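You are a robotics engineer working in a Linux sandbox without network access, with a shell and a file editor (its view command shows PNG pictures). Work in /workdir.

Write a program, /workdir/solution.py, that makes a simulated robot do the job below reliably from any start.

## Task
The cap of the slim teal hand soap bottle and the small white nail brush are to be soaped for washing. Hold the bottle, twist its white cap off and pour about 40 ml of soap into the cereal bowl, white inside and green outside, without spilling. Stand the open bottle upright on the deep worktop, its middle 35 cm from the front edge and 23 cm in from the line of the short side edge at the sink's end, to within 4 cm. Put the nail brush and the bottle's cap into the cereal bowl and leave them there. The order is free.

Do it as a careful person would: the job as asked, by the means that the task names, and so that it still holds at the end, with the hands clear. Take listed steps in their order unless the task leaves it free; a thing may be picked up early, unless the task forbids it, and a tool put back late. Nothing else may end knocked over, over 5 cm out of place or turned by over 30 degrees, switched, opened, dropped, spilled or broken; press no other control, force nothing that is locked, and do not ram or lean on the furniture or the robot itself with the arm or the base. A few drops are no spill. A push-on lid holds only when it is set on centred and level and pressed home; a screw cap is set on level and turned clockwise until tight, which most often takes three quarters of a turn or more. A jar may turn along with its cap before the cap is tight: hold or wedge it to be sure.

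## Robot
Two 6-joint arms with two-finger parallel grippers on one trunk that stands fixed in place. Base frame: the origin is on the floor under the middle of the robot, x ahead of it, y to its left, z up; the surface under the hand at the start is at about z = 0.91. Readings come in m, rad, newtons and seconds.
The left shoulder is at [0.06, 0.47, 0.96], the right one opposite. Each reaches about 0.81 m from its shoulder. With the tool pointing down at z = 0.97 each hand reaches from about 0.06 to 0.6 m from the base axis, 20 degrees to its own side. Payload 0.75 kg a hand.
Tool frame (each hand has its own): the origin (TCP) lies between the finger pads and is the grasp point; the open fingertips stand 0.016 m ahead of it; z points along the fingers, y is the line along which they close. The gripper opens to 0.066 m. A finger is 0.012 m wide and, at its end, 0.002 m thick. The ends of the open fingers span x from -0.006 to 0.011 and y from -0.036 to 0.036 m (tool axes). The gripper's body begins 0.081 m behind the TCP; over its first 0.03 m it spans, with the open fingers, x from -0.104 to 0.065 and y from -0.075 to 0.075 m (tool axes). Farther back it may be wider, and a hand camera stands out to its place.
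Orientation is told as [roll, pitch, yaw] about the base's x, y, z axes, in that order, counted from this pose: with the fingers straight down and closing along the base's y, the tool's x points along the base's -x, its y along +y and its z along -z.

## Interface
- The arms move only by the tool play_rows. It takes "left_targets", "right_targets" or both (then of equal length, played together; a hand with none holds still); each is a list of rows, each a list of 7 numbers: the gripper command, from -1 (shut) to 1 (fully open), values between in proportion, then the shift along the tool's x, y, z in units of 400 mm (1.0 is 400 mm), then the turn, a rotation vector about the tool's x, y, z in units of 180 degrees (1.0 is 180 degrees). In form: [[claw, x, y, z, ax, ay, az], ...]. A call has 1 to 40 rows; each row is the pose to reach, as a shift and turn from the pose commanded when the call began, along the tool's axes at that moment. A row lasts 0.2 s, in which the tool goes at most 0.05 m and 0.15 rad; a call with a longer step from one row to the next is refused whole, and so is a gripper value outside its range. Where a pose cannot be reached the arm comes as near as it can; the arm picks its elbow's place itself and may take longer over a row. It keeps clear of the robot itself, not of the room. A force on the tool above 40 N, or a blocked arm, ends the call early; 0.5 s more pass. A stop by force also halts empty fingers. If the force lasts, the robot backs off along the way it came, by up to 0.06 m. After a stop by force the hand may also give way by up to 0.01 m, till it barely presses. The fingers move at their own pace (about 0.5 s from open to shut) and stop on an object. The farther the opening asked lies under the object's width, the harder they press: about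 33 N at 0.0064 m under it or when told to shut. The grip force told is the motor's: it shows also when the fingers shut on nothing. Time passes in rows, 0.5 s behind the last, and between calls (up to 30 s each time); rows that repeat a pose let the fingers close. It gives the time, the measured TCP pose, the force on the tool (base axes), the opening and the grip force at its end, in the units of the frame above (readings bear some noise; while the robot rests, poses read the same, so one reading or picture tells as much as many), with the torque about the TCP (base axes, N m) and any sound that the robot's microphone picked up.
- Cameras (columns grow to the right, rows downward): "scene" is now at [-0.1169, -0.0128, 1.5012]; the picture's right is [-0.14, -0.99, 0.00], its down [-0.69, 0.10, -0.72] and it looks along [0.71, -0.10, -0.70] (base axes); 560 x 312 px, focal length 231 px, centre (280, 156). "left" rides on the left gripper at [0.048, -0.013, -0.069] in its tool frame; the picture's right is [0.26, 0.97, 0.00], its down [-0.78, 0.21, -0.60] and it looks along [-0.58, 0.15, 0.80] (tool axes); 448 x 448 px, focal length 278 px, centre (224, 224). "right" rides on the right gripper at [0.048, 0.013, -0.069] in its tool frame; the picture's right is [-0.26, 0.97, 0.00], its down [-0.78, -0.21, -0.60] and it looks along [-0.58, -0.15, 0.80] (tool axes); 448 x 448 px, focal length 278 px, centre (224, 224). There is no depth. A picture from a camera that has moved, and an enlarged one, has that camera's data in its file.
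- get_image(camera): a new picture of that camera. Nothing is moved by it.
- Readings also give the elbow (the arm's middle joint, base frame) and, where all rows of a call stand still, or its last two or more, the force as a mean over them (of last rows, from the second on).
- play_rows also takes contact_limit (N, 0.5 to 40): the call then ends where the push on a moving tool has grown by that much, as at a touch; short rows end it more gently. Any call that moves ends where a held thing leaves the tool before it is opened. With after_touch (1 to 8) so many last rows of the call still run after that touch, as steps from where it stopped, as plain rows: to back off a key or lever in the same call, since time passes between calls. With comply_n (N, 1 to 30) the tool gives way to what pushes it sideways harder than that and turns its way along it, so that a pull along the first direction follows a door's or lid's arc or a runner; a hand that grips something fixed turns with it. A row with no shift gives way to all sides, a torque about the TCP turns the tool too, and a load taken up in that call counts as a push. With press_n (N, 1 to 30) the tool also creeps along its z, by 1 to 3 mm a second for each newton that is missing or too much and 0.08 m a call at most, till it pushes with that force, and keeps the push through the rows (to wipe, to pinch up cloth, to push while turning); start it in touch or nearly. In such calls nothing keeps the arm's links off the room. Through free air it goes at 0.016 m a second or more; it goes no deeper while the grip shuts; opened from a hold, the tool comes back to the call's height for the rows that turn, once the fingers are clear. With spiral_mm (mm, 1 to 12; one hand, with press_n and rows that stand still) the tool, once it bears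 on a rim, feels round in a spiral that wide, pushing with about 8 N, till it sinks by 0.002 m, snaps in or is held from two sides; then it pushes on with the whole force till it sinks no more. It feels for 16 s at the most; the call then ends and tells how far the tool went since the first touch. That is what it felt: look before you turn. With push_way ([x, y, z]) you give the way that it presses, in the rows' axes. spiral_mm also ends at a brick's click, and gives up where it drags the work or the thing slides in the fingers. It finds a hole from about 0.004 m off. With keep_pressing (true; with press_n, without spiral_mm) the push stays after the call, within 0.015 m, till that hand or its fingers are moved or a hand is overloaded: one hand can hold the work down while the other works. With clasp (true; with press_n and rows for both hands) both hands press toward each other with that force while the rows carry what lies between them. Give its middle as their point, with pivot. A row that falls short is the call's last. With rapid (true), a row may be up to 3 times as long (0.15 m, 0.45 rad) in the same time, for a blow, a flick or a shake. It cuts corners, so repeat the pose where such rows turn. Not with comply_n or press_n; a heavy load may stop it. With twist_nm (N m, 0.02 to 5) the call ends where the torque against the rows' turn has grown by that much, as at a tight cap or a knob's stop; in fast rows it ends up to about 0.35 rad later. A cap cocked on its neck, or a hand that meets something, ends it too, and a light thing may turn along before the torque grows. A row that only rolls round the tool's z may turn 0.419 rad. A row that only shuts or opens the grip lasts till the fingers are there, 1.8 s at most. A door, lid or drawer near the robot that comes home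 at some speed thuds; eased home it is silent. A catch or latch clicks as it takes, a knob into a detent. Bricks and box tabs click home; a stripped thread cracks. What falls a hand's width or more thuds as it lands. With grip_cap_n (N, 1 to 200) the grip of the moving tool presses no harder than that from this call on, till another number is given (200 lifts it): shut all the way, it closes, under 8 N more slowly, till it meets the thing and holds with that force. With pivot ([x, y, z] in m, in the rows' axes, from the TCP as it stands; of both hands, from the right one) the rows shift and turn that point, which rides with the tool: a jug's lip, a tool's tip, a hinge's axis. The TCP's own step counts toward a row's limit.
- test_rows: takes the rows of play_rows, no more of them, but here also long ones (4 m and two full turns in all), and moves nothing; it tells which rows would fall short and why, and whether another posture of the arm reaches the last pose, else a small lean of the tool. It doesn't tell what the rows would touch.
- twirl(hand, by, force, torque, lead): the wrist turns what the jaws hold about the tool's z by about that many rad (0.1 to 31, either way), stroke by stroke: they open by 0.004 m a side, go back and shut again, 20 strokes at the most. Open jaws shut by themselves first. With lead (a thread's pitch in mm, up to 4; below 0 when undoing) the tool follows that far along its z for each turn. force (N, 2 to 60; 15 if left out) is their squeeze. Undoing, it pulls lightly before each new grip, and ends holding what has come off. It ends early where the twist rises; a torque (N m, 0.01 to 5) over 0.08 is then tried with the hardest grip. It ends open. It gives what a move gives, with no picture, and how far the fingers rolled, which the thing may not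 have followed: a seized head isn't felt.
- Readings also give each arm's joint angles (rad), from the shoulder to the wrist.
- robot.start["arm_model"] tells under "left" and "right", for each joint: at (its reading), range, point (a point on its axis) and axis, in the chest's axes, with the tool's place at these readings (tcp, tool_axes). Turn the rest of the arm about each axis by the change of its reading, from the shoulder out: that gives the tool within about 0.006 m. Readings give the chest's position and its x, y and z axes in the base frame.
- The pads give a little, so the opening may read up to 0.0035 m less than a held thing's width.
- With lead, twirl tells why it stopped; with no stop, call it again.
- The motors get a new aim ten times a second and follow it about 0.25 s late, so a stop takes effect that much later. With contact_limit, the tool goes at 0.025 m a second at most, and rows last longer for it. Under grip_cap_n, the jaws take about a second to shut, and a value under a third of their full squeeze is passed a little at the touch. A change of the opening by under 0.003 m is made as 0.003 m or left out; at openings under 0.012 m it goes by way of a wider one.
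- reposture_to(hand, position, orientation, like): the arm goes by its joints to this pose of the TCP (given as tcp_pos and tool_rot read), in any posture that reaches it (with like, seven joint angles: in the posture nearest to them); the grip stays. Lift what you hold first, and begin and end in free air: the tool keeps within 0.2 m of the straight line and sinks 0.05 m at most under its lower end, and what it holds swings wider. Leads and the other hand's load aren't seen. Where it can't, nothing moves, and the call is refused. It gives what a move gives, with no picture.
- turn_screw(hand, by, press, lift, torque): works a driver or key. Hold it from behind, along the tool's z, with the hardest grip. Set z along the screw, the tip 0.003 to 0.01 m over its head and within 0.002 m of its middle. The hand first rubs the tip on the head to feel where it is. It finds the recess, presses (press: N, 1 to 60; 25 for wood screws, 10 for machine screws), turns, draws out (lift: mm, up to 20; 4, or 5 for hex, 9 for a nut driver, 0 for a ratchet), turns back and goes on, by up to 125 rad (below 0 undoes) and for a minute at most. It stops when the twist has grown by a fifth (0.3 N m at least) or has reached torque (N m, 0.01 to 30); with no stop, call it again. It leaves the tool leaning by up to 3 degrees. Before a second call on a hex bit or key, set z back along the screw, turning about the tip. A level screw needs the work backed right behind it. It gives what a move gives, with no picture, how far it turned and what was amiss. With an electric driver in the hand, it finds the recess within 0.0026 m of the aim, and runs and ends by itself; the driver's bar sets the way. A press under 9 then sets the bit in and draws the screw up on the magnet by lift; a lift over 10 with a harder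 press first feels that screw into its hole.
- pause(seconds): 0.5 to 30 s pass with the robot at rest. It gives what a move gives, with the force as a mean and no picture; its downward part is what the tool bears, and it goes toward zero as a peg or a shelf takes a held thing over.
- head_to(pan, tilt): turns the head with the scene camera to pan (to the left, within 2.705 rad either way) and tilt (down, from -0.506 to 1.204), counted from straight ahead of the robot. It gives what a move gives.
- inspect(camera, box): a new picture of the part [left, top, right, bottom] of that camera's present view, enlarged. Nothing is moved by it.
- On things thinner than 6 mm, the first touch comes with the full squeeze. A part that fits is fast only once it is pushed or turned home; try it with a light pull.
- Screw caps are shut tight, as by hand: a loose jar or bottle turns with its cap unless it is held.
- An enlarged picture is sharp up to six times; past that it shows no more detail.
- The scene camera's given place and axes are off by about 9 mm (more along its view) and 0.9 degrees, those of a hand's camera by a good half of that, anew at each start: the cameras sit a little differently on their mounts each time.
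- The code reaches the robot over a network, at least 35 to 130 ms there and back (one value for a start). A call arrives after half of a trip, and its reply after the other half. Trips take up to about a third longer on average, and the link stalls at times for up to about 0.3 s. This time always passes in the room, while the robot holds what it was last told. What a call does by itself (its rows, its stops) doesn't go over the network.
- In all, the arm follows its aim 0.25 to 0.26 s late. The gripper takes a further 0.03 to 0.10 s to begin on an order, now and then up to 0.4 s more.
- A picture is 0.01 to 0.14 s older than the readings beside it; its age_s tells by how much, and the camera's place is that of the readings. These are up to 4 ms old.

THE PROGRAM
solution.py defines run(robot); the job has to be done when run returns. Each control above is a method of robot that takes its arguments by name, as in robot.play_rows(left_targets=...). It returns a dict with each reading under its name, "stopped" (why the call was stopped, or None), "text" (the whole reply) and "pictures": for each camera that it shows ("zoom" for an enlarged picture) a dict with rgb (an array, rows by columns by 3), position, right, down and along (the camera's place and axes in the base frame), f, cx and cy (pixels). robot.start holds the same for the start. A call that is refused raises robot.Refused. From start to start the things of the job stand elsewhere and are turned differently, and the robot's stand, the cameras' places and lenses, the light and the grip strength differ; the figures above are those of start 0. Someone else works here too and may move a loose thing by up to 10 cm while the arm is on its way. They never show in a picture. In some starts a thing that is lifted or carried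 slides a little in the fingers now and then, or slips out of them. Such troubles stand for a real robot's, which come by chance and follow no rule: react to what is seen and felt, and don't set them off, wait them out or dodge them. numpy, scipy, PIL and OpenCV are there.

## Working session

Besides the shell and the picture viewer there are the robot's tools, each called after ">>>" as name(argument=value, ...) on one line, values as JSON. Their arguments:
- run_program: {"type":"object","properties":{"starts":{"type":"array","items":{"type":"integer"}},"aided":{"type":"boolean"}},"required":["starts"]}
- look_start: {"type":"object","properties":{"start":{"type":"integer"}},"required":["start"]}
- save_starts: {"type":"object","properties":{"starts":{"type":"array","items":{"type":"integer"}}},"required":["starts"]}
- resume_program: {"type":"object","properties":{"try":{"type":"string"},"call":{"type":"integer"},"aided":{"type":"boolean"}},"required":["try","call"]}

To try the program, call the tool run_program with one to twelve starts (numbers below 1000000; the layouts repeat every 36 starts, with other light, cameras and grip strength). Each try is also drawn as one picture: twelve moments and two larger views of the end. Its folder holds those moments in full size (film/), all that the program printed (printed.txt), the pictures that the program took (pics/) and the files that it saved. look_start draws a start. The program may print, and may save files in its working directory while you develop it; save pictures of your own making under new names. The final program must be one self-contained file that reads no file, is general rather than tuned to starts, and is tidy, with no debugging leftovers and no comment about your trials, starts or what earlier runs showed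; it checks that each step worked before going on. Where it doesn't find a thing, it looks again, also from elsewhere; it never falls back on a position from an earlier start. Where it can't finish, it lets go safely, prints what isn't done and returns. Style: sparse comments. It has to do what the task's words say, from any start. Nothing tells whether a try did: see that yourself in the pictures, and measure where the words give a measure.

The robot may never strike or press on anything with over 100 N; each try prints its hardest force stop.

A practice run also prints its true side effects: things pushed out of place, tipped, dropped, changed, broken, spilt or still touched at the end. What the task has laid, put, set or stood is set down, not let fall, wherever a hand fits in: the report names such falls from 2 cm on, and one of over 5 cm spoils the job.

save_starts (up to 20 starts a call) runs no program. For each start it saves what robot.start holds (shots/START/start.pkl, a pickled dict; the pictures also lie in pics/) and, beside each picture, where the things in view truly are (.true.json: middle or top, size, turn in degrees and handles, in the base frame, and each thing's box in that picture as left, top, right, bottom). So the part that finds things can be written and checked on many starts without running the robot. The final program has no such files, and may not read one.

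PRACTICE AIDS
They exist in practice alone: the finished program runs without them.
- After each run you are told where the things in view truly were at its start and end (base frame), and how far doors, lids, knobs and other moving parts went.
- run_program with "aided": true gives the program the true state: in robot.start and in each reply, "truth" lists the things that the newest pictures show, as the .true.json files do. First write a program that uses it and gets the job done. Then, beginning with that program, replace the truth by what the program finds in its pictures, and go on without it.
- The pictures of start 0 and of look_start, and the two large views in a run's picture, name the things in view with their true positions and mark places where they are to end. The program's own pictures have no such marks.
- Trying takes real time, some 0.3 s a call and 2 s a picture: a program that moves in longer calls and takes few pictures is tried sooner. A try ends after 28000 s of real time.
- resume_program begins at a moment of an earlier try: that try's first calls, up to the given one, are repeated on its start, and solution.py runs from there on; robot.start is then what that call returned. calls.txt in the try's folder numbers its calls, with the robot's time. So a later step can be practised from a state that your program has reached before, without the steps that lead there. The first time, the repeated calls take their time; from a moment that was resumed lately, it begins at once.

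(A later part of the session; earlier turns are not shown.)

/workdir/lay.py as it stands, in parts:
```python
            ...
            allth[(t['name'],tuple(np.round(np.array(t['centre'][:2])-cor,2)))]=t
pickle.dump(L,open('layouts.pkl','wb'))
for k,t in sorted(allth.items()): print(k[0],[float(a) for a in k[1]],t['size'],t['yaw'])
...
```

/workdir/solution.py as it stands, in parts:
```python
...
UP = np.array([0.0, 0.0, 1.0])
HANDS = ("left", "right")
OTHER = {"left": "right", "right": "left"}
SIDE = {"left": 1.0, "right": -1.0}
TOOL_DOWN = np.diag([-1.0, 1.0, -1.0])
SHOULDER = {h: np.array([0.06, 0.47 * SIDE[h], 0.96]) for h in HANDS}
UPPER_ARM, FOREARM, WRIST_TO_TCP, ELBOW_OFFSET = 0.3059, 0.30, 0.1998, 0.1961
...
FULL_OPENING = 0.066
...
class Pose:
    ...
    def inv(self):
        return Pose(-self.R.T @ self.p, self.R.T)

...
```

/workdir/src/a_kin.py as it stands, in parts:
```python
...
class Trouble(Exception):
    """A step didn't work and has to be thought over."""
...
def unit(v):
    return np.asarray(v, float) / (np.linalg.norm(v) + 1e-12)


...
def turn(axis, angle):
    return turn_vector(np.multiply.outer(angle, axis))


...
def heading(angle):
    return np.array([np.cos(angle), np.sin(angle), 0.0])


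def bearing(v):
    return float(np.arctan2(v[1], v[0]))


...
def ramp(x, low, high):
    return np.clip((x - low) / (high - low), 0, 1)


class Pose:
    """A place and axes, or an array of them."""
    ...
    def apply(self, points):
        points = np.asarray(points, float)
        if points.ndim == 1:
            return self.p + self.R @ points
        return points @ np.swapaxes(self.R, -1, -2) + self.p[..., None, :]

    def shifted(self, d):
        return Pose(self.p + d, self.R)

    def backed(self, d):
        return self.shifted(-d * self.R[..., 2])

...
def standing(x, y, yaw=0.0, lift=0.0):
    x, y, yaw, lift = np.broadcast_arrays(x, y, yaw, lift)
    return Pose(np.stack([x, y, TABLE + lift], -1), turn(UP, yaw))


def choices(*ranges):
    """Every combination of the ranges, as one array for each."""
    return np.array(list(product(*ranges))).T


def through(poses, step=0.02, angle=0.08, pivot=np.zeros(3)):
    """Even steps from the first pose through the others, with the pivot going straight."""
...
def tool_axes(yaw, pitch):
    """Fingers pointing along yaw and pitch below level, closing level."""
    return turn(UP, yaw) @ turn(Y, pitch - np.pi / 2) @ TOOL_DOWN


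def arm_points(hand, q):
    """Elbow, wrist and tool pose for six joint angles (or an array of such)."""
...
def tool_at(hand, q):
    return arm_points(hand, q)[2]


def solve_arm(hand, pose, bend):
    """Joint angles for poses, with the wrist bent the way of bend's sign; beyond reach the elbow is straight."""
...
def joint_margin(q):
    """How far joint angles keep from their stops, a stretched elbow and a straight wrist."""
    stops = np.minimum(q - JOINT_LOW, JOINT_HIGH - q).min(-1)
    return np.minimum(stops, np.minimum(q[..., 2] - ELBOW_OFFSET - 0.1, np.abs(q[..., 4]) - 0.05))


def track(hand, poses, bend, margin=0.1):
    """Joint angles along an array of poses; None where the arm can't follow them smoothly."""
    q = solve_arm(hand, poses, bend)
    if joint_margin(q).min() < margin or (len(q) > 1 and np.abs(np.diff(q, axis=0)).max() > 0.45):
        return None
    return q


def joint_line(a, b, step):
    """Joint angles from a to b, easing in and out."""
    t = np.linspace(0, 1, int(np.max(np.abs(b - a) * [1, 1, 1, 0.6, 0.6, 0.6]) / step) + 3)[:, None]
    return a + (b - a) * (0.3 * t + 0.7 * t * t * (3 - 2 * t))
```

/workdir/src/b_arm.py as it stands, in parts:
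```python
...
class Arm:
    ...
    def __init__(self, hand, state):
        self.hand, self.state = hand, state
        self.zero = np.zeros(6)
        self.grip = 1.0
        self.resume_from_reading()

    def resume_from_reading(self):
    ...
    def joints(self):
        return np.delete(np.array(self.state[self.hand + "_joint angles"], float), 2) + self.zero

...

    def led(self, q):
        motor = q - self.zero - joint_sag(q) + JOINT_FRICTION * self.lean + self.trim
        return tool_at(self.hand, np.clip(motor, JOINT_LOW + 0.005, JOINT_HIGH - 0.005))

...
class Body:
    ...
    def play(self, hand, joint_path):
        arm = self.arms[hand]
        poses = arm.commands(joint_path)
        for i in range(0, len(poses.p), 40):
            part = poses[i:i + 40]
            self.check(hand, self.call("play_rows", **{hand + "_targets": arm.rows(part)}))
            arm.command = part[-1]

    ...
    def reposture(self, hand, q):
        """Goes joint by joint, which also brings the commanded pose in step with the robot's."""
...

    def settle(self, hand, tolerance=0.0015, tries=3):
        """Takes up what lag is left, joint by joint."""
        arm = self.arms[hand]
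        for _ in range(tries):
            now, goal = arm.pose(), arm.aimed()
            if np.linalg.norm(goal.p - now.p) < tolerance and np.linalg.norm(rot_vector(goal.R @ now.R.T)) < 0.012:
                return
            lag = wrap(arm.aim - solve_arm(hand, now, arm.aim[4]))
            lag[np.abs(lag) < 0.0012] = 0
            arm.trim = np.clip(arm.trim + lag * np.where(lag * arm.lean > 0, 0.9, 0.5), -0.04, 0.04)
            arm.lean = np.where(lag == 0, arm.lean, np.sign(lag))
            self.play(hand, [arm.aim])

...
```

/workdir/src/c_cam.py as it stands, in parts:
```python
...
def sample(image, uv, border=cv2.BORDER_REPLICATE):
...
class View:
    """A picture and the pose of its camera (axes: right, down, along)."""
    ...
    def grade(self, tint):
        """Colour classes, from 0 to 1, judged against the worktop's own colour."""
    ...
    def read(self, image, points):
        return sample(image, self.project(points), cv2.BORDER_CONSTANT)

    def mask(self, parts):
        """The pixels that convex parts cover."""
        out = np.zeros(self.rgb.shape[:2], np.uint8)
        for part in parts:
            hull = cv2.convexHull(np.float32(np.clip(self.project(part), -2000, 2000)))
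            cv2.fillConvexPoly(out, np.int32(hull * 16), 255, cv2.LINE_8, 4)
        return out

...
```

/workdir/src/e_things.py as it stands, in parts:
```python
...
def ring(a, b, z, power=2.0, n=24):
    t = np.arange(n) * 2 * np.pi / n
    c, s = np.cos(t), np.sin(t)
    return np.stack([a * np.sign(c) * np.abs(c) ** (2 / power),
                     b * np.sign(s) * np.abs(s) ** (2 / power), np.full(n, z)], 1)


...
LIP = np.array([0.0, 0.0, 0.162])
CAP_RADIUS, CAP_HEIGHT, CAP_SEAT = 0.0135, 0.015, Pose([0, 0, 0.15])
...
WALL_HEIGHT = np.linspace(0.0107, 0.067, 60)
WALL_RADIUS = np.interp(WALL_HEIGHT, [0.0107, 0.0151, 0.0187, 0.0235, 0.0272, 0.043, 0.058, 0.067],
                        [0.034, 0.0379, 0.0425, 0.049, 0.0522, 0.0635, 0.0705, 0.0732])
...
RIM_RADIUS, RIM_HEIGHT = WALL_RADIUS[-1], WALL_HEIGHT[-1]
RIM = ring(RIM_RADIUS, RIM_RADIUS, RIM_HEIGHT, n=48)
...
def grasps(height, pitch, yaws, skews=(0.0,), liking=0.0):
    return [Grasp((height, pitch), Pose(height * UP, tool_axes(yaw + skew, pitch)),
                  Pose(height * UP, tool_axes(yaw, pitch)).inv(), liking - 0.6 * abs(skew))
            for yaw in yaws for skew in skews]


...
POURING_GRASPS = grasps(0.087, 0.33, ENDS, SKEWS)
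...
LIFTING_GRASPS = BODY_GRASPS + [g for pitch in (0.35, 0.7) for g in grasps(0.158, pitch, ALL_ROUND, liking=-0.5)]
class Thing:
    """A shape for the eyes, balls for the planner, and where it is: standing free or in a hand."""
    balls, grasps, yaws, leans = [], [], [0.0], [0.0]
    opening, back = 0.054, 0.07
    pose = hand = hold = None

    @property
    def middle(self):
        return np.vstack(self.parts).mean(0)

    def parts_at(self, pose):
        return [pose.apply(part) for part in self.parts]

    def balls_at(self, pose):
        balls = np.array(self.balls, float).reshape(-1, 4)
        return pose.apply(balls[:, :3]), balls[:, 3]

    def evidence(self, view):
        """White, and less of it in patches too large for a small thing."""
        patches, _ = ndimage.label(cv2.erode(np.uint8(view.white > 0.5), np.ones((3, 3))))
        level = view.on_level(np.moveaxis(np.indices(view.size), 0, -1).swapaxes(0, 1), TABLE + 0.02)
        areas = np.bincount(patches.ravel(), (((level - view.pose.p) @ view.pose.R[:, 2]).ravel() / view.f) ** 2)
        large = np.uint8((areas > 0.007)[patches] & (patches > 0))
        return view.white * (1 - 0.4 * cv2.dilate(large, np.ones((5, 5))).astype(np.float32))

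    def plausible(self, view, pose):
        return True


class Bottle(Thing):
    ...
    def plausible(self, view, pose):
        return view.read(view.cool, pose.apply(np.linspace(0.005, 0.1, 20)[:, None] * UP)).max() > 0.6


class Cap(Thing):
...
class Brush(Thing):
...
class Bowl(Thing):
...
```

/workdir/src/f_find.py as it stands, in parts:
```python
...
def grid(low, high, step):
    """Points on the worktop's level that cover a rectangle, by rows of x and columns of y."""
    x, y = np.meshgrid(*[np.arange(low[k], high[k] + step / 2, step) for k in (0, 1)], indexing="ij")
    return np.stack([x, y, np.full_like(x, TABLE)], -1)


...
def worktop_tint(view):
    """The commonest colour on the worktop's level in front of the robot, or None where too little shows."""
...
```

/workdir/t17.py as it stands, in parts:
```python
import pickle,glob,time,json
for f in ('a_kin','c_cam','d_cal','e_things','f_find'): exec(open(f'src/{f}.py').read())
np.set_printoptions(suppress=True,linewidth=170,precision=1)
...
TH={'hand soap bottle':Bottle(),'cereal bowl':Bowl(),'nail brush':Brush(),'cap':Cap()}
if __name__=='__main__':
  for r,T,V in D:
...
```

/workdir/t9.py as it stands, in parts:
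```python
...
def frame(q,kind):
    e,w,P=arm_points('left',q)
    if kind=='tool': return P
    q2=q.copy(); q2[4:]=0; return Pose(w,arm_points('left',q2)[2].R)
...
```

```bash
cd /workdir && python3 - <<'EOF'
s=open('src/e_things.py').read()
a=s.index('        """White, and less of it'); b=s.index('    def plausible(self, view, pose):\n        return True')
s=s[:a]+'        return view.white\n\n'+s[b:]
open('src/e_things.py','w').write(s)
EOF
cat > src/g_room.py <<'EOF'


# ---------------------------------------------------------------- keeping clear

Way = namedtuple("Way", "score hand joints poses")
PARK = np.array([0.0, -0.5, 1.75, 0.0, 1.6, 0.0])
FOREARM_SHARES, FOREARM_RADII = np.array([0.0, 0.16, 0.33, 0.5, 0.7, 0.9]), [0.05, 0.055, 0.055, 0.04, 0.035, 0.035]
BOWL_SECTION = np.vstack([np.linspace((0, WALL_HEIGHT[0]), (WALL_RADIUS[0], WALL_HEIGHT[0]), 10),
                          np.column_stack([WALL_RADIUS + 0.001, WALL_HEIGHT])[::-3]])
CELL = 0.004


def hand_balls(hand, opening):
    """Balls (x, y, z, radius) that fill a hand, in its tool frame. The fingertips may pass closer than the rest."""
    finger = [(0.002, 0.001, 0.012, -0.006), (0.002, 0.002, -0.004, 0.002)]
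    finger += [(k * x, y, z, r) for k in (-1, 1) for x, y, z, r in
               ((0.008, 0.006, -0.025, 0.008), (0.014, 0.012, -0.05, 0.014), (0.012, 0.02, -0.072, 0.018))]
    fingers = [(x, k * (opening / 2 + y), z, r) for k in (-1, 1) for x, y, z, r in finger]
    rail = [(x, y, -0.096, 0.019) for x in (-0.014, 0.014) for y in (-0.058, -0.02, 0.02, 0.058)]
    camera = [(0.05, -0.013 * SIDE[hand], -0.078, 0.017)]
    motor = [(-0.055, 0, -0.115, 0.022), (-0.09, -0.008, -0.112, 0.025), (-0.09, 0.008, -0.112, 0.025)]
    return np.array(fingers + rail + camera + motor + [(0, 0, z, 0.035) for z in (-0.13, -0.165)])


def arm_balls(hand, q, opening, load=None):
    """Centres, for each row of joint angles, and radii of the balls of an arm and of what it holds."""
    elbow, wrist, tool = arm_points(hand, np.atleast_2d(q))
    own = hand_balls(hand, opening)
    if load:
        own = np.vstack([own, np.column_stack(load[0].balls_at(load[1]))])
    forearm = wrist[:, None] + FOREARM_SHARES[:, None] * (elbow - wrist)[:, None]
    return np.concatenate([tool.apply(own[:, :3]), forearm], 1), np.append(own[:, 3], FOREARM_RADII)


def ball_gap(a, b):
    """The least distance between two sets of (centres, radii)."""
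    gaps = cdist(a[0].reshape(-1, 3), b[0].reshape(-1, 3)).reshape(-1, len(b[1])) - b[1]
    return float((gaps.min(1).reshape(-1, len(a[1]), b[0].size // 3 // len(b[1])).min((0, 2)) - a[1]).min())


def ease(margin, gap=1.0):
    """From 0 (won't do) to 1 (ample room for the joints and round the hand)."""
    return np.minimum(ramp(margin, 0.1, 0.35), ramp(gap, 0.004, 0.025))


def best_way(hand, ends, likings, judge):
    """The best of the ways that judge(end) finds for an array of tool poses, or None."""
    margins = np.maximum(*[joint_margin(solve_arm(hand, ends, bend)) for bend in (1, -1)])
    bounds = np.where(ease(margins) > 0, ease(margins) + likings, -np.inf)
    best = None
    for k in np.argsort(-bounds)[:400]:
        if bounds[k] <= (best.score + 0.02 if best else -np.inf):
            break
        way = judge(ends[k])
        if way and (not best or way.score + likings[k] > best.score):
            best = way._replace(score=way.score + likings[k])
    return best


class Room:
    """What the arms have to keep clear of."""

    def __init__(self, arms, bowl, loose):
        self.arms, self.bowl, self.loose = arms, bowl, loose
        self.corner, self.layers = None, []

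    def chart(self, view, corner):
        """Whatever isn't bare worktop or a thing of the job is clutter: low where the work is, taller around it."""
        self.corner = corner
        points = grid(corner - 0.1, corner + [0.8, 1.3, 0], CELL)
        x, y, _ = np.moveaxis(points - corner, -1, 0)
        known = [part for thing in self.loose if thing.pose for part in thing.parts_at(thing.pose) +
                 [thing.pose.apply(ring(thing.radius, thing.radius, 0))]]
        if self.bowl.pose:
            known.append(self.bowl.pose.apply(np.vstack([RIM, ring(0.07, 0.07, 0.01)])))
        free = np.maximum(view.bare, cv2.dilate(view.mask(known), np.ones((9, 9))) / np.float32(255))
        used = ndimage.binary_opening((view.read(free, points) < 0.5) & (x > 0.02) & (y > 0.02), np.ones((3, 3)))
        bulky = ndimage.binary_opening(used & (view.read(view.pale, points) < 0.3), np.ones((4, 4)))
        heights = {0.05: bulky, 0.11: used & (y > WORK_WIDTH + 0.03), 0.27: used & (x > WORK_DEPTH + 0.04) | (x > 0.6)}
        self.layers = [(top, np.float32(ndimage.distance_transform_edt(~cells) * CELL))
                       for top, cells in heights.items() if cells.any()]
        self.bare = np.float32(ndimage.distance_transform_edt(~used & (x > 0) & (y > 0)) * CELL)

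    def cells(self, image, points):
        return sample(image, (points - self.corner + 0.1)[..., 1::-1] / CELL)

    def load(self, hand):
        return next(((thing, thing.hold) for thing in self.loose if thing.hand == hand), None)

    def present(self, hand):
        arm = self.arms[hand]
        return arm_balls(hand, arm.aim, arm.width(), self.load(hand))

    def standing_things(self, but=None):
        return [thing for thing in self.loose if thing.pose and not thing.hand and thing is not but]

    def gap(self, balls, but=None):
        """The least distance of balls from the worktop and what stands on it."""
        points, radii = balls
        height = points[..., 2] - TABLE
        gaps = height
        for top, distance in self.layers:
            gaps = np.minimum(gaps, np.hypot(self.cells(distance, points), np.maximum(height - top, 0)))
        if self.bowl.pose:
            section = np.stack([np.linalg.norm((points - self.bowl.pose.p)[..., :2], axis=-1), height], -1)
            gaps = np.minimum(gaps, cdist(section.reshape(-1, 2), BOWL_SECTION).min(1).reshape(gaps.shape))
        return min([float((gaps - radii).min())] + [ball_gap(balls, t.balls_at(t.pose)) for t in self.standing_things(but)])

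    def elbow_room(self, thing, places):
        """How far a thing at these places would stand from the other things of the job."""
        others = self.standing_things(thing) + [self.bowl]
        return np.min([np.linalg.norm((places - t.pose.p)[..., :2], axis=-1) - t.radius for t in others], 0) - thing.radius

    def rate(self, hand, poses, opening, but=None, load=None, spare=lambda balls: 1.0):
        """The way through an array of tool poses, or None; spare(balls) may tell of one more gap."""
        tracks = [q for q in (track(hand, poses, bend) for bend in (1, -1)) if q is not None]
        if not tracks:
            return None
        q = max(tracks, key=lambda q: ease(joint_margin(q).min()) + 0.1 * (q[0, 4] * self.arms[hand].aim[4] > 0))
        balls = arm_balls(hand, q, opening, load)
        score = float(ease(joint_margin(q).min(), min(self.gap(balls, but), spare(balls))))
        return Way(score, hand, q, poses) if score > 0 else None

    def route(self, hand, goal):
        """Postures between which the arm can go joint by joint to the goal, with its load kept fairly upright."""
        arm, load, other = self.arms[hand], self.load(hand), self.present(OTHER[hand])
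        most_tilt = np.pi if not load or not isinstance(load[0], Bottle) else 1.0 if load[0].capped else 0.5

        def gap(q):
            balls = arm_balls(hand, q, max(arm.width(), arm.opening()), load)
            return min(self.gap(balls), ball_gap(balls, other))

        def tilt(q):
            return np.arccos(np.clip((tool_at(hand, q) * load[1]).R[..., 2, 2], -1, 1)).max() if load else 0.0

        ends = [tool_at(hand, q) for q in (arm.aim, goal)]
        halfway = through(ends, 0.15, 0.7, WRIST)
        poses = [pose.shifted(up * UP + back * unit((SHOULDER[hand] - pose.p) * [1, 1, 0]))
                 for pose in ends + [halfway[k] for k in range(1, len(halfway.p) - 1)]
                 for up, back in ((0, 0), (0.05, 0), (0.11, 0), (0.18, 0), (0.03, 0.08), (0.11, 0.08), (0.2, 0.14))]
        stops = [q for pose in poses for q in (solve_arm(hand, pose, 1), solve_arm(hand, pose, -1))]
        stops = np.array([arm.aim, goal, PARK] + [q for q in stops if joint_margin(q) > 0.04])
        gaps = [min(gap(arm.aim) - 0.003, 0.03), min(gap(goal) - 0.003, 0.03)] + [0.03] * (len(stops) - 2)
        tilts = [max(tilt(q) + 0.05, most_tilt) for q in stops[:2]] + [most_tilt] * (len(stops) - 2)
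        usable = [0, 1] + [k for k in range(2, len(stops)) if tilt(stops[k]) < most_tilt and gap(stops[k]) > 0.03]
        queue, reached = [(0.0, [0])], set()
        while queue:
            cost, path = heapq.heappop(queue)
            k = path[-1]
            if k in reached:
                continue
            if k:
                line = joint_line(stops[path[-2]], stops[k], 0.04)
                if tilt(line) > max(tilts[path[-2]], tilts[k]) or gap(line) < min(gaps[path[-2]], gaps[k]):
                    continue
            if k == 1:
                return stops[path[1:]]
            reached.add(k)
            for j in set(usable) - reached:
                length = np.linalg.norm((stops[j] - stops[k]) * [1, 1, 0.7, 0.3, 0.4, 0.2])
                heapq.heappush(queue, (cost + 0.1 + length, path + [j]))
        raise Trouble(f"no clear way for the {hand} arm")
EOF
cat > src/h_plan.py <<'EOF'


# ---------------------------------------------------------------- ways of doing each step

LIFT = 0.04
POUR_TILTS = np.radians(np.arange(0, 105, 7.5))
CAP_GRASP = Pose(CAP_SEAT.p + 0.0185 * UP, TOOL_DOWN)
CAP_OPENING, CAP_STROKE = 0.046, 1.0


def lowered(thing, poses, floor):
    """The poses, raised or lowered till the thing rests on floor(level places, reach)."""
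    centres, radii = thing.balls_at(poses)
    return poses.shifted((floor(centres, radii) + radii - centres[..., 2]).max(-1)[:, None] * UP)


def leaning(thing, hold, x, y, yaw, lean):
    """Poses of a held thing, tilted about the line along which the fingers close."""
    return standing(x, y, yaw) * Pose(np.zeros((len(x), 3)), turn(hold.R[1], lean))


def pouring(bowl, hold, yaw, way, height, tilts):
    """Tool poses that tip the bottle sideways with its lip over the bowl."""
    tilts = np.atleast_1d(tilts)
    R = turn(heading(yaw), way * tilts) @ turn(UP, yaw - bearing(hold.R[2]))
    over = RIM_HEIGHT + height + 0.165 * np.maximum(np.cos(tilts) - 0.12, 0)
    lips = bowl.p + 0.012 * heading(yaw - way * np.pi / 2) + over[:, None] * UP
    return Pose(lips - R @ LIP, R) * hold.inv()


def blocked(eye, points, balls):
    """Which of the points the balls hide from the eye."""
    centres, radii = balls[0].reshape(-1, 3) - eye, np.resize(balls[1], balls[0].size // 3)
    rays = (points - eye) / np.linalg.norm(points - eye, axis=1)[:, None]
    return (np.sum(centres ** 2, 1) - (rays @ centres.T) ** 2 < (np.abs(radii) + 0.006) ** 2).any(1)


class Planner:
    """Finds, for each step, the way that leaves most room. Each method gives a Way or None."""

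    def __init__(self, room, eyes):
        self.room, self.eyes = room, eyes

    def on_worktop(self, hand, thing, tool):
        """In along the fingers to a thing that stands on the worktop and up with it, or the same backward."""
        poses = through([tool.backed(thing.back), tool, tool.shifted(LIFT * UP)])
        return self.room.rate(hand, poses, thing.opening, but=thing)

    def picks(self, thing, pose, hand, options):
        """The (way, grasp) pairs for taking the thing at that pose, best first."""
        found = []
        for grasp in options:
            tool = pose * grasp.tool
            if np.linalg.norm(tool.apply(WRIST) - SHOULDER[hand]) < UPPER_ARM + FOREARM:
                way = self.on_worktop(hand, thing, tool)
                if way:
                    found.append((way._replace(score=way.score + grasp.liking), grasp))
        return sorted(found, key=lambda pair: -pair[0].score)

    def set_down(self, hand, thing, hold, places, likings):
        k, yaw, lean = choices(range(len(places)), np.arange(24) * np.pi / 12, thing.leans)
        k = k.astype(int)
        poses = lowered(thing, leaning(thing, hold, *places[k, :2].T, yaw, lean), lambda centres, radii: TABLE)
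        return best_way(hand, poses * hold.inv(), likings[k] - 0.5 * np.abs(lean),
                        lambda tool: self.on_worktop(hand, thing, tool))

    def to_goal(self, hand, bottle, hold):
        offsets = np.vstack([np.zeros(3), ring(0.01, 0.01, 0, n=8), ring(0.02, 0.02, 0, n=8)])
        places = self.room.corner + GOAL_FROM_CORNER + offsets
        free = (self.room.elbow_room(bottle, places) > 0.008) & (self.room.cells(self.room.bare, places) > 0.035)
        if free.any():
            return self.set_down(hand, bottle, hold, places[free], -35 * np.linalg.norm(offsets[free], axis=1))

    def aside(self, hand, thing, hold, takers):
        """Sets a thing down where one of the takers, (hand, grasps) pairs, can pick it up."""
        room = self.room
        places = grid(room.corner + 0.06, room.corner + [0.4, 0.5, 0], 0.035).reshape(-1, 3)
        places = places[(room.cells(room.bare, places) > thing.radius + 0.025) & (room.elbow_room(thing, places) > 0.03)]
        if not len(places):
            return None
        likings = 4 * np.minimum(room.elbow_room(thing, places) - 0.11, 0)
        likings -= 0.3 * np.linalg.norm(places - room.arms[hand].aimed().p, axis=1)
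        if not isinstance(thing, Bottle):
            likings += 4 * np.minimum(np.linalg.norm(places - room.corner - GOAL_FROM_CORNER, axis=1) - 0.16, 0)
        k, yaw, lean = choices(range(len(places)), np.arange(16) * np.pi / 8, thing.leans)
        k = k.astype(int)
        upright = standing(*places[k, :2].T, yaw)
        reach = [joint_margin(solve_arm(taker, upright * grasp.tool, 1 - 2 * side))
                 for taker, options in takers for grasp in options for side in (0, 1)]
        likings = likings[k] - 0.5 * np.abs(lean) - np.where(np.max(reach, 0) > 0.12, 0, np.inf)
        poses = lowered(thing, leaning(thing, hold, *places[k, :2].T, yaw, lean), lambda centres, radii: TABLE)

        def judge(tool):
            way, left = self.on_worktop(hand, thing, tool), self.left_at(thing, tool * hold)
            onward = way and [pick[0].score for taker, options in takers for pick in self.picks(thing, left, taker, options)]
            return way._replace(score=min(way.score, max(onward))) if onward else None

        return best_way(hand, poses * hold.inv(), likings, judge)

    @staticmethod
    def left_at(thing, pose):
        """Where a thing that is let go at that pose comes to stand."""
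        return standing(*pose.apply(thing.middle)[:2], pose.yaw())

    def into_bowl(self, hand, thing, hold):
        room, bowl = self.room, self.room.bowl.pose
        spots = bowl.apply(np.vstack([np.zeros(3), ring(*[0.04 - 0.75 * thing.radius] * 2, 0, n=8)]))
        k, yaw, lean = choices(range(len(spots)), np.arange(24) * np.pi / 12, (0.0, -0.2, 0.2, *thing.leans[1:]))

        def floor(centres, radii):
            out = np.linalg.norm((centres - bowl.p)[..., :2], axis=-1) + 0.6 * radii
            return TABLE + np.interp(out, WALL_RADIUS, WALL_HEIGHT) + 0.003

        poses = lowered(thing, leaning(thing, hold, *spots[k.astype(int), :2].T, yaw, lean), floor)
        likings = -0.6 * np.abs(lean) - 10 * (poses.p[:, 2] - TABLE - WALL_HEIGHT[0])
        for other in room.loose:
            if other.sunk_at is not None and other is not thing:
                apart = cdist(thing.balls_at(poses)[0].reshape(-1, 3)[:, :2], other.balls_at(other.sunk_at)[0][:, :2])
                likings += 40 * np.minimum(apart.reshape(len(k), -1).min(1) - 0.028, 0)
        rise = (RIM_HEIGHT + 0.02) * UP
        return best_way(hand, poses * hold.inv(), likings,
                        lambda tool: room.rate(hand, through([tool.shifted(rise), tool], 0.012), 0.04, but=thing))

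    def pour(self, hand, bottle, hold):
        """The way's poses are (yaw, way, height), as pouring takes them."""
        room, bowl, best = self.room, self.room.bowl.pose, None
        puddle = bowl.apply(ring(0.043, 0.043, 0.019)[:, :])
        puddle = puddle[(puddle - bowl.p) @ unit((bowl.p - self.eyes.whole.pose.p) * [1, 1, 0]) > -0.012]
        for swing, way, height in product(np.arange(-1.05, 1.1, 0.15), (1, -1), (0.045, 0.06, 0.08)):
            plan = bearing(bowl.p - SHOULDER[hand]) + swing, way, height
            found = room.rate(hand, pouring(bowl, hold, *plan, POUR_TILTS), 0.03, bottle, (bottle, hold))
            if found:
                hidden = blocked(self.eyes.whole.pose.p, puddle, arm_balls(hand, found.joints[10:13], 0.03, (bottle, hold)))
                score = found.score - 0.7 * ramp(hidden.mean(), 0.1, 0.7) - 6 * (height - 0.045)
                if not best or score > best.score:
                    best = found._replace(score=score, poses=plan)
        return best

    def on_cap(self, hand, bottle_pose, holder_balls):
        """Down on the cap and through a stroke; the way's poses are the seat halfway through the stroke."""
        best = None
        for roll in np.arange(12) * np.pi / 6:
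            seat = bottle_pose * CAP_GRASP * Pose(np.zeros(3), turn(UP, roll))
            if seat.R[:, 0] @ (holder_balls[0][0, -6] - seat.p) > -0.1:
                continue
            a, b = [seat * Pose(np.zeros(3), turn(UP, angle)) for angle in (CAP_STROKE, -CAP_STROKE)]
            way = self.room.rate(hand, through([seat.backed(0.06), seat, a, seat, b, b.backed(0.05)], 0.03, 0.25),
                                 CAP_OPENING, spare=lambda balls: ball_gap(balls, holder_balls) + 0.012)
            if way and (not best or way.score > best.score):
                best = way._replace(poses=seat)
        return best

    def uncap(self, hand, bottle, hold):
        """Holds the bottle out to the other hand; the way's poses are that hand's way."""
        room, other = self.room, OTHER[hand]
        x, y, lift, swing, tilt = choices(room.corner[0] + np.arange(0.05, 0.26, 0.05), np.arange(-0.15, 0.21, 0.05),
                                          (0.04, 0.07, 0.11), np.arange(-0.75, 0.8, 0.25), (0.0, 0.2, 0.4, 0.6))
        y = -SIDE[hand] * y
        yaw = np.arctan2(y - SHOULDER[hand][1], x - SHOULDER[hand][0]) + swing - bearing(hold.R[2])
        axis = np.cross(UP, hold.R[2])
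        poses = standing(x, y, yaw, lift + 0.087) * Pose(np.zeros((len(x), 3)), turn(unit(axis), tilt)) * Pose(-0.087 * UP)
        reach = SHOULDER[other] - poses.apply(CAP_GRASP.apply(WRIST))
        likings = -0.4 * tilt - 2 * lift - 0.3 * np.abs(swing) - 5 * np.maximum(room.corner[1] + 0.06 - y, 0)
        likings -= np.where(np.linalg.norm(reach, axis=1) < 0.59, 0, np.inf)

        def judge(tool):
            way = room.rate(hand, through([tool, tool]), 0.03, bottle, (bottle, hold))
            partner = way and self.on_cap(other, tool * hold, arm_balls(hand, way.joints[0], 0.03))
            return partner and way._replace(score=min(way.score, partner.score), poses=partner)

        return best_way(hand, poses * hold.inv(), likings, judge)

    def viewpoint(self, hand, point, yaw):
        """Aims the hand's camera at a point from above, looking about along yaw."""
        swing, down, distance = choices(np.arange(-1.2, 1.3, 0.3), (0.5, 0.7, 0.9), (0.26, 0.32, 0.4))
        R = np.array([tool_axes(yaw + s, d + 0.64) for s, d in zip(swing, down)])
        ends = Pose(point - R @ np.array([0.048, 0, -0.069]) - distance[:, None] * (R @ np.array([-0.58, 0, 0.81])), R)
        return best_way(hand, ends, -0.5 * np.abs(swing) - 0.3 * np.abs(down - 0.7) - distance, lambda tool: self.room.rate(
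            hand, through([tool, tool]), FULL_OPENING, load=self.room.load(hand), spare=lambda b: self.room.gap(b) - 0.02))
EOF
python3 - <<'EOF'
s=open('/workdir/src/e_things.py').read()
s=s.replace("    pose = hand = hold = None\n","    pose = hand = hold = sunk_at = None\n")
open('/workdir/src/e_things.py','w').write(s)
s=open('/workdir/src/b_arm.py').read()
s=s.replace('''    def led(self, q):''','''    def opening(self):
        return (self.grip + 1) / 2 * FULL_OPENING

    def led(self, q):''')
s=s.replace("        self.grip = 1.0\n","        self.grip = 1.0\n        self.way_out = []\n")
s=s.replace('''    def settle(self''','''    def follow(self, hand, stops, step):
        """Goes through postures; rows can't take the wrist through its straight position, reposture can."""
        arm, rows = self.arms[hand], []
        for a, b in zip([arm.aim, *stops], stops):
            if arm.in_step and a[4] * b[4] > 0 and min(abs(a[4]), abs(b[4])) > 0.13:
                rows += list(joint_line(a, b, step)[1:])
                continue
            if rows:
                self.play(hand, rows)
            self.reposture(hand, b)
            rows = []
        if rows:
            self.play(hand, rows)

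    def settle(self''')
open('/workdir/src/b_arm.py','w').write(s)
EOF
cat > t19.py <<'EOF'
import pickle,glob,time,json,sys,dev
for f in ('a_kin','b_arm','c_cam','d_cal','e_things','f_find','g_room','h_plan'): exec(open(f'src/{f}.py').read())
np.set_printoptions(suppress=True,linewidth=190,precision=2)
L=pickle.load(open('layouts.pkl','rb'))
def mk(d):
    v=View.__new__(View); v.__dict__.update(d); v.pose=Pose(*v.pose); v.close=False; return v
D={int(r.split('start')[1]):{k:mk(d) for k,d in V.items()} for r,T,V in pickle.load(open('sc.pkl','rb'))}
class FA:
    aim=PARK
    def __init__(s,h): s.h=h
    def width(s): return .066
    def opening(s): return .066
    def aimed(s): return tool_at(s.h,s.aim)
def setup(i):
    bowl,bottle,cap,brush=Bowl(),Bottle(),Cap(),Brush()
    room=Room({h:FA(h) for h in HANDS},bowl,[bottle,cap,brush])
    def put(l):
        bowl.pose=standing(*l['bowl']); bottle.pose=standing(*l['bottle'],np.radians(l['byaw'])); brush.pose=standing(*l['brush'],np.radians(l['nyaw']))
    j=i if i in D else 0
    put(L[j]); v=D[j]['scene']; v.grade(worktop_tint(v)); room.chart(v,np.r_[L[j]['corner'],TABLE]); room.corner=np.r_[L[i]['corner'],TABLE]; put(L[i])
    class E: whole=v
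    return room,Planner(room,E),bowl,bottle,cap,brush
if __name__=='__main__':
  ims=[]
  for i in (0,3,14,21,26,13):
    room,P,bowl,bottle,cap,brush=setup(i)
    im=np.zeros(room.bare.shape+(3,),np.uint8); im[room.bare==0]=80
    for (top,d),c in zip(room.layers,((0,255,0),(0,255,255),(0,0,255))): im[d==0]=c
    ims.append(im[::-1,::-1])
  cv2.imwrite('v/a.png',cv2.resize(np.vstack([np.hstack(ims[:3]),np.hstack(ims[3:])]),None,fx=1.5,fy=1.5))
  f=lambda w:'%.2f'%w.score if w else ' -- '
  for i in range(36):
    room,P,bowl,bottle,cap,brush=setup(i); t0=time.time(); s='%2d'%i
    hold=POURING_GRASPS[0].hold
    for h in HANDS:
        pk=P.picks(bottle,bottle.pose,h,POURING_GRASPS); pk2=P.picks(bottle,bottle.pose,h,LIFTING_GRASPS); pb=P.picks(brush,brush.pose,h,brush.grasps)
        keep=bottle.pose; bottle.pose=None
        po=P.pour(h,bottle,hold); un=P.uncap(h,bottle,hold); go=P.to_goal(h,bottle,hold)
        ib=[P.into_bowl(h,brush,g.hold) for g in brush.grasps[::2]]; ib=max([w for w in ib if w],key=lambda w:w.score,default=None)
        ic=P.into_bowl(h,cap,CAP_GRASP.inv()*CAP_SEAT)
        bottle.pose=keep
        s+=f' | {h[0]} pick {f(pk and pk[0][0])} any {f(pk2 and pk2[0][0])} unc {f(un)} pour {f(po)} goal {f(go)} br {f(pb and pb[0][0])} in {f(ib)} cap {f(ic)}'
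    print(s,'%.1fs'%(time.time()-t0))
EOF
python3 t19.py
```

```text
 0 | l pick  --  any 0.50 unc 0.24 pour -0.17 goal 1.00 br 0.75 in -0.28 cap  --  | r pick 0.92 any 0.92 unc 0.32 pour -0.17 goal 1.00 br  --  in 0.90 cap 0.52 3.9s
 1 | l pick 1.00 any 1.00 unc 0.24 pour -0.17 goal 1.00 br 0.75 in -0.31 cap  --  | r pick 1.00 any 1.00 unc 0.32 pour -0.17 goal 1.00 br 0.62 in 0.90 cap 0.52 3.8s
 2 | l pick 0.92 any 0.92 unc 0.24 pour -0.55 goal 1.00 br 0.75 in  --  cap  --  | r pick  --  any  --  unc 0.32 pour -0.17 goal  --  br  --  in 0.32 cap  --  2.8s
 3 | l pick  --  any 0.13 unc 0.32 pour -0.17 goal 0.45 br 0.66 in 0.77 cap 0.05 | r pick 0.11 any 0.74 unc 0.32 pour -0.17 goal 1.00 br  --  in 0.89 cap 0.48 3.9s
 4 | l pick  --  any -0.47 unc 0.32 pour -0.87 goal  --  br 0.75 in  --  cap  --  | r pick 0.56 any 0.90 unc 0.32 pour -0.17 goal 1.00 br 0.74 in 0.90 cap 0.52 3.7s
 5 | l pick  --  any  --  unc 0.32 pour  --  goal  --  br 0.74 in  --  cap  --  | r pick 0.40 any 0.90 unc 0.32 pour -0.17 goal 1.00 br 0.74 in 0.90 cap 0.52 2.3s
 6 | l pick 0.92 any 0.92 unc 0.32 pour  --  goal -0.38 br 0.75 in  --  cap  --  | r pick 1.00 any 1.00 unc 0.32 pour -0.17 goal 1.00 br  --  in 0.90 cap 0.52 3.9s
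 7 | l pick 0.92 any 0.92 unc 0.16 pour -0.17 goal -0.32 br 0.71 in -0.31 cap  --  | r pick  --  any 0.50 unc 0.32 pour -0.17 goal 1.00 br  --  in 0.90 cap 0.52 2.3s
 8 | l pick 1.00 any 1.00 unc 0.16 pour -0.17 goal 1.00 br 0.75 in 0.90 cap 0.49 | r pick  --  any  --  unc 0.32 pour -0.17 goal -0.38 br  --  in 0.90 cap 0.52 4.0s
 9 | l pick 0.60 any 0.60 unc 0.24 pour -0.17 goal 1.00 br 0.75 in 0.20 cap  --  | r pick 0.84 any 0.90 unc 0.32 pour -0.17 goal 1.00 br  --  in 0.90 cap 0.52 4.0s
10 | l pick 1.00 any 1.00 unc 0.24 pour -0.17 goal 1.00 br 0.75 in 0.90 cap 0.52 | r pick  --  any  --  unc 0.32 pour -0.17 goal -0.38 br  --  in 0.78 cap 0.14 3.6s
11 | l pick 0.92 any 0.92 unc 0.32 pour  --  goal -0.32 br 0.75 in  --  cap  --  | r pick  --  any 0.50 unc 0.32 pour -0.17 goal 0.95 br  --  in 0.43 cap -0.26 1.6s
12 | l pick 1.00 any 1.00 unc 0.32 pour -0.17 goal -0.32 br 0.75 in -0.28 cap  --  | r pick  --  any 0.38 unc 0.32 pour -0.17 goal 1.00 br  --  in 0.90 cap 0.52 2.2s
13 | l pick  --  any  --  unc 0.24 pour  --  goal  --  br 0.75 in  --  cap  --  | r pick 0.84 any 0.84 unc 0.32 pour -0.17 goal 1.00 br 0.62 in 0.90 cap 0.52 2.3s
14 | l pick 1.00 any 1.00 unc 0.10 pour -0.17 goal 1.00 br  --  in 0.38 cap  --  | r pick 0.62 any 0.62 unc 0.32 pour -0.17 goal -0.32 br  --  in 0.90 cap 0.52 2.5s
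15 | l pick 0.53 any 0.53 unc 0.32 pour  --  goal -0.38 br 0.71 in  --  cap  --  | r pick 1.00 any 1.00 unc 0.32 pour -0.17 goal 1.00 br 0.69 in 0.90 cap 0.52 4.0s
16 | l pick  --  any -0.30 unc 0.16 pour -0.17 goal -0.32 br 0.75 in  --  cap  --  | r pick  --  any 0.90 unc 0.32 pour -0.17 goal 1.00 br  --  in 0.90 cap 0.52 2.3s
17 | l pick 0.01 any 0.01 unc 0.32 pour -0.17 goal -0.38 br 0.75 in -0.28 cap  --  | r pick 0.52 any 0.90 unc 0.32 pour -0.17 goal 1.00 br  --  in 0.90 cap 0.52 4.0s
18 | l pick 0.86 any 0.90 unc 0.32 pour -0.36 goal 1.00 br 0.75 in  --  cap  --  | r pick 0.75 any 0.75 unc 0.32 pour -0.17 goal 1.00 br  --  in 0.90 cap 0.52 3.8s
19 | l pick 0.84 any 0.84 unc 0.32 pour -0.75 goal 1.00 br 0.71 in  --  cap  --  | r pick  --  any 0.50 unc 0.32 pour -0.17 goal 1.00 br  --  in 0.90 cap 0.52 3.7s
20 | l pick  --  any -0.31 unc 0.24 pour -0.17 goal 1.00 br 0.75 in -0.31 cap  --  | r pick 0.84 any 0.84 unc 0.32 pour -0.17 goal 1.00 br  --  in 0.90 cap 0.52 3.8s
21 | l pick  --  any 0.66 unc 0.01 pour -0.17 goal 1.00 br -0.05 in 0.90 cap 0.52 | r pick  --  any  --  unc 0.32 pour -0.17 goal  --  br  --  in 0.38 cap  --  2.8s
22 | l pick 0.84 any 0.84 unc 0.32 pour -0.87 goal -0.38 br 0.75 in  --  cap  --  | r pick 0.94 any 0.94 unc 0.32 pour -0.17 goal 1.00 br 0.66 in 0.90 cap 0.52 3.8s
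23 | l pick 1.00 any 1.00 unc 0.24 pour -0.17 goal 1.00 br 0.75 in  --  cap  --  | r pick  --  any 0.25 unc 0.32 pour -0.17 goal  --  br  --  in 0.57 cap -0.23 3.1s
24 | l pick  --  any  --  unc 0.24 pour  --  goal  --  br 0.74 in  --  cap  --  | r pick 0.76 any 0.90 unc 0.32 pour -0.17 goal 1.00 br 0.75 in 0.90 cap 0.52 2.7s
25 | l pick  --  any 0.77 unc 0.24 pour -0.17 goal 1.00 br 0.74 in 0.90 cap 0.52 | r pick  --  any  --  unc 0.32 pour -0.17 goal -0.38 br  --  in 0.43 cap  --  3.6s
26 | l pick 0.97 any 0.97 unc 0.09 pour -0.17 goal 1.00 br 0.75 in  --  cap  --  | r pick  --  any  --  unc 0.32 pour -0.17 goal  --  br  --  in  --  cap  --  1.2s
27 | l pick 1.00 any 1.00 unc 0.24 pour -0.17 goal 1.00 br 0.75 in 0.38 cap  --  | r pick 0.62 any 0.62 unc 0.32 pour -0.17 goal 1.00 br  --  in 0.90 cap 0.52 4.0s
28 | l pick 1.00 any 1.00 unc 0.01 pour -0.17 goal 1.00 br 0.75 in 0.87 cap 0.42 | r pick  --  any  --  unc 0.32 pour -0.17 goal  --  br  --  in 0.87 cap 0.32 2.5s
29 | l pick 0.84 any 0.90 unc 0.32 pour  --  goal -0.32 br 0.75 in  --  cap  --  | r pick  --  any 0.50 unc 0.32 pour -0.17 goal 0.52 br  --  in 0.90 cap 0.52 2.1s
30 | l pick  --  any 0.50 unc 0.32 pour  --  goal -0.32 br 0.75 in  --  cap  --  | r pick 0.83 any 0.83 unc 0.32 pour -0.17 goal 0.73 br 0.74 in 0.87 cap 0.05 1.8s
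31 | l pick  --  any  --  unc 0.32 pour -0.80 goal -0.38 br 0.74 in  --  cap  --  | r pick 0.92 any 0.92 unc 0.32 pour -0.17 goal 1.00 br  --  in 0.90 cap 0.52 3.5s
32 | l pick  --  any  --  unc 0.24 pour -0.87 goal -0.38 br 0.75 in  --  cap  --  | r pick  --  any 0.54 unc 0.32 pour -0.17 goal 1.00 br 0.66 in 0.90 cap 0.52 3.8s
33 | l pick  --  any  --  unc 0.32 pour -0.80 goal -0.38 br 0.75 in  --  cap  --  | r pick 0.75 any 0.90 unc 0.32 pour -0.17 goal 1.00 br 0.01 in 0.90 cap 0.52 3.6s
34 | l pick 0.84 any 0.84 unc 0.24 pour -0.17 goal 1.00 br 0.75 in -0.28 cap  --  | r pick  --  any 0.31 unc 0.32 pour -0.17 goal -0.38 br  --  in 0.32 cap  --  2.9s
35 | l pick 1.00 any 1.00 unc 0.24 pour -0.17 goal 1.00 br 0.75 in 0.77 cap -0.03 | r pick  --  any  --  unc 0.32 pour -0.17 goal  --  br  --  in 0.63 cap -0.23 3.3s
```

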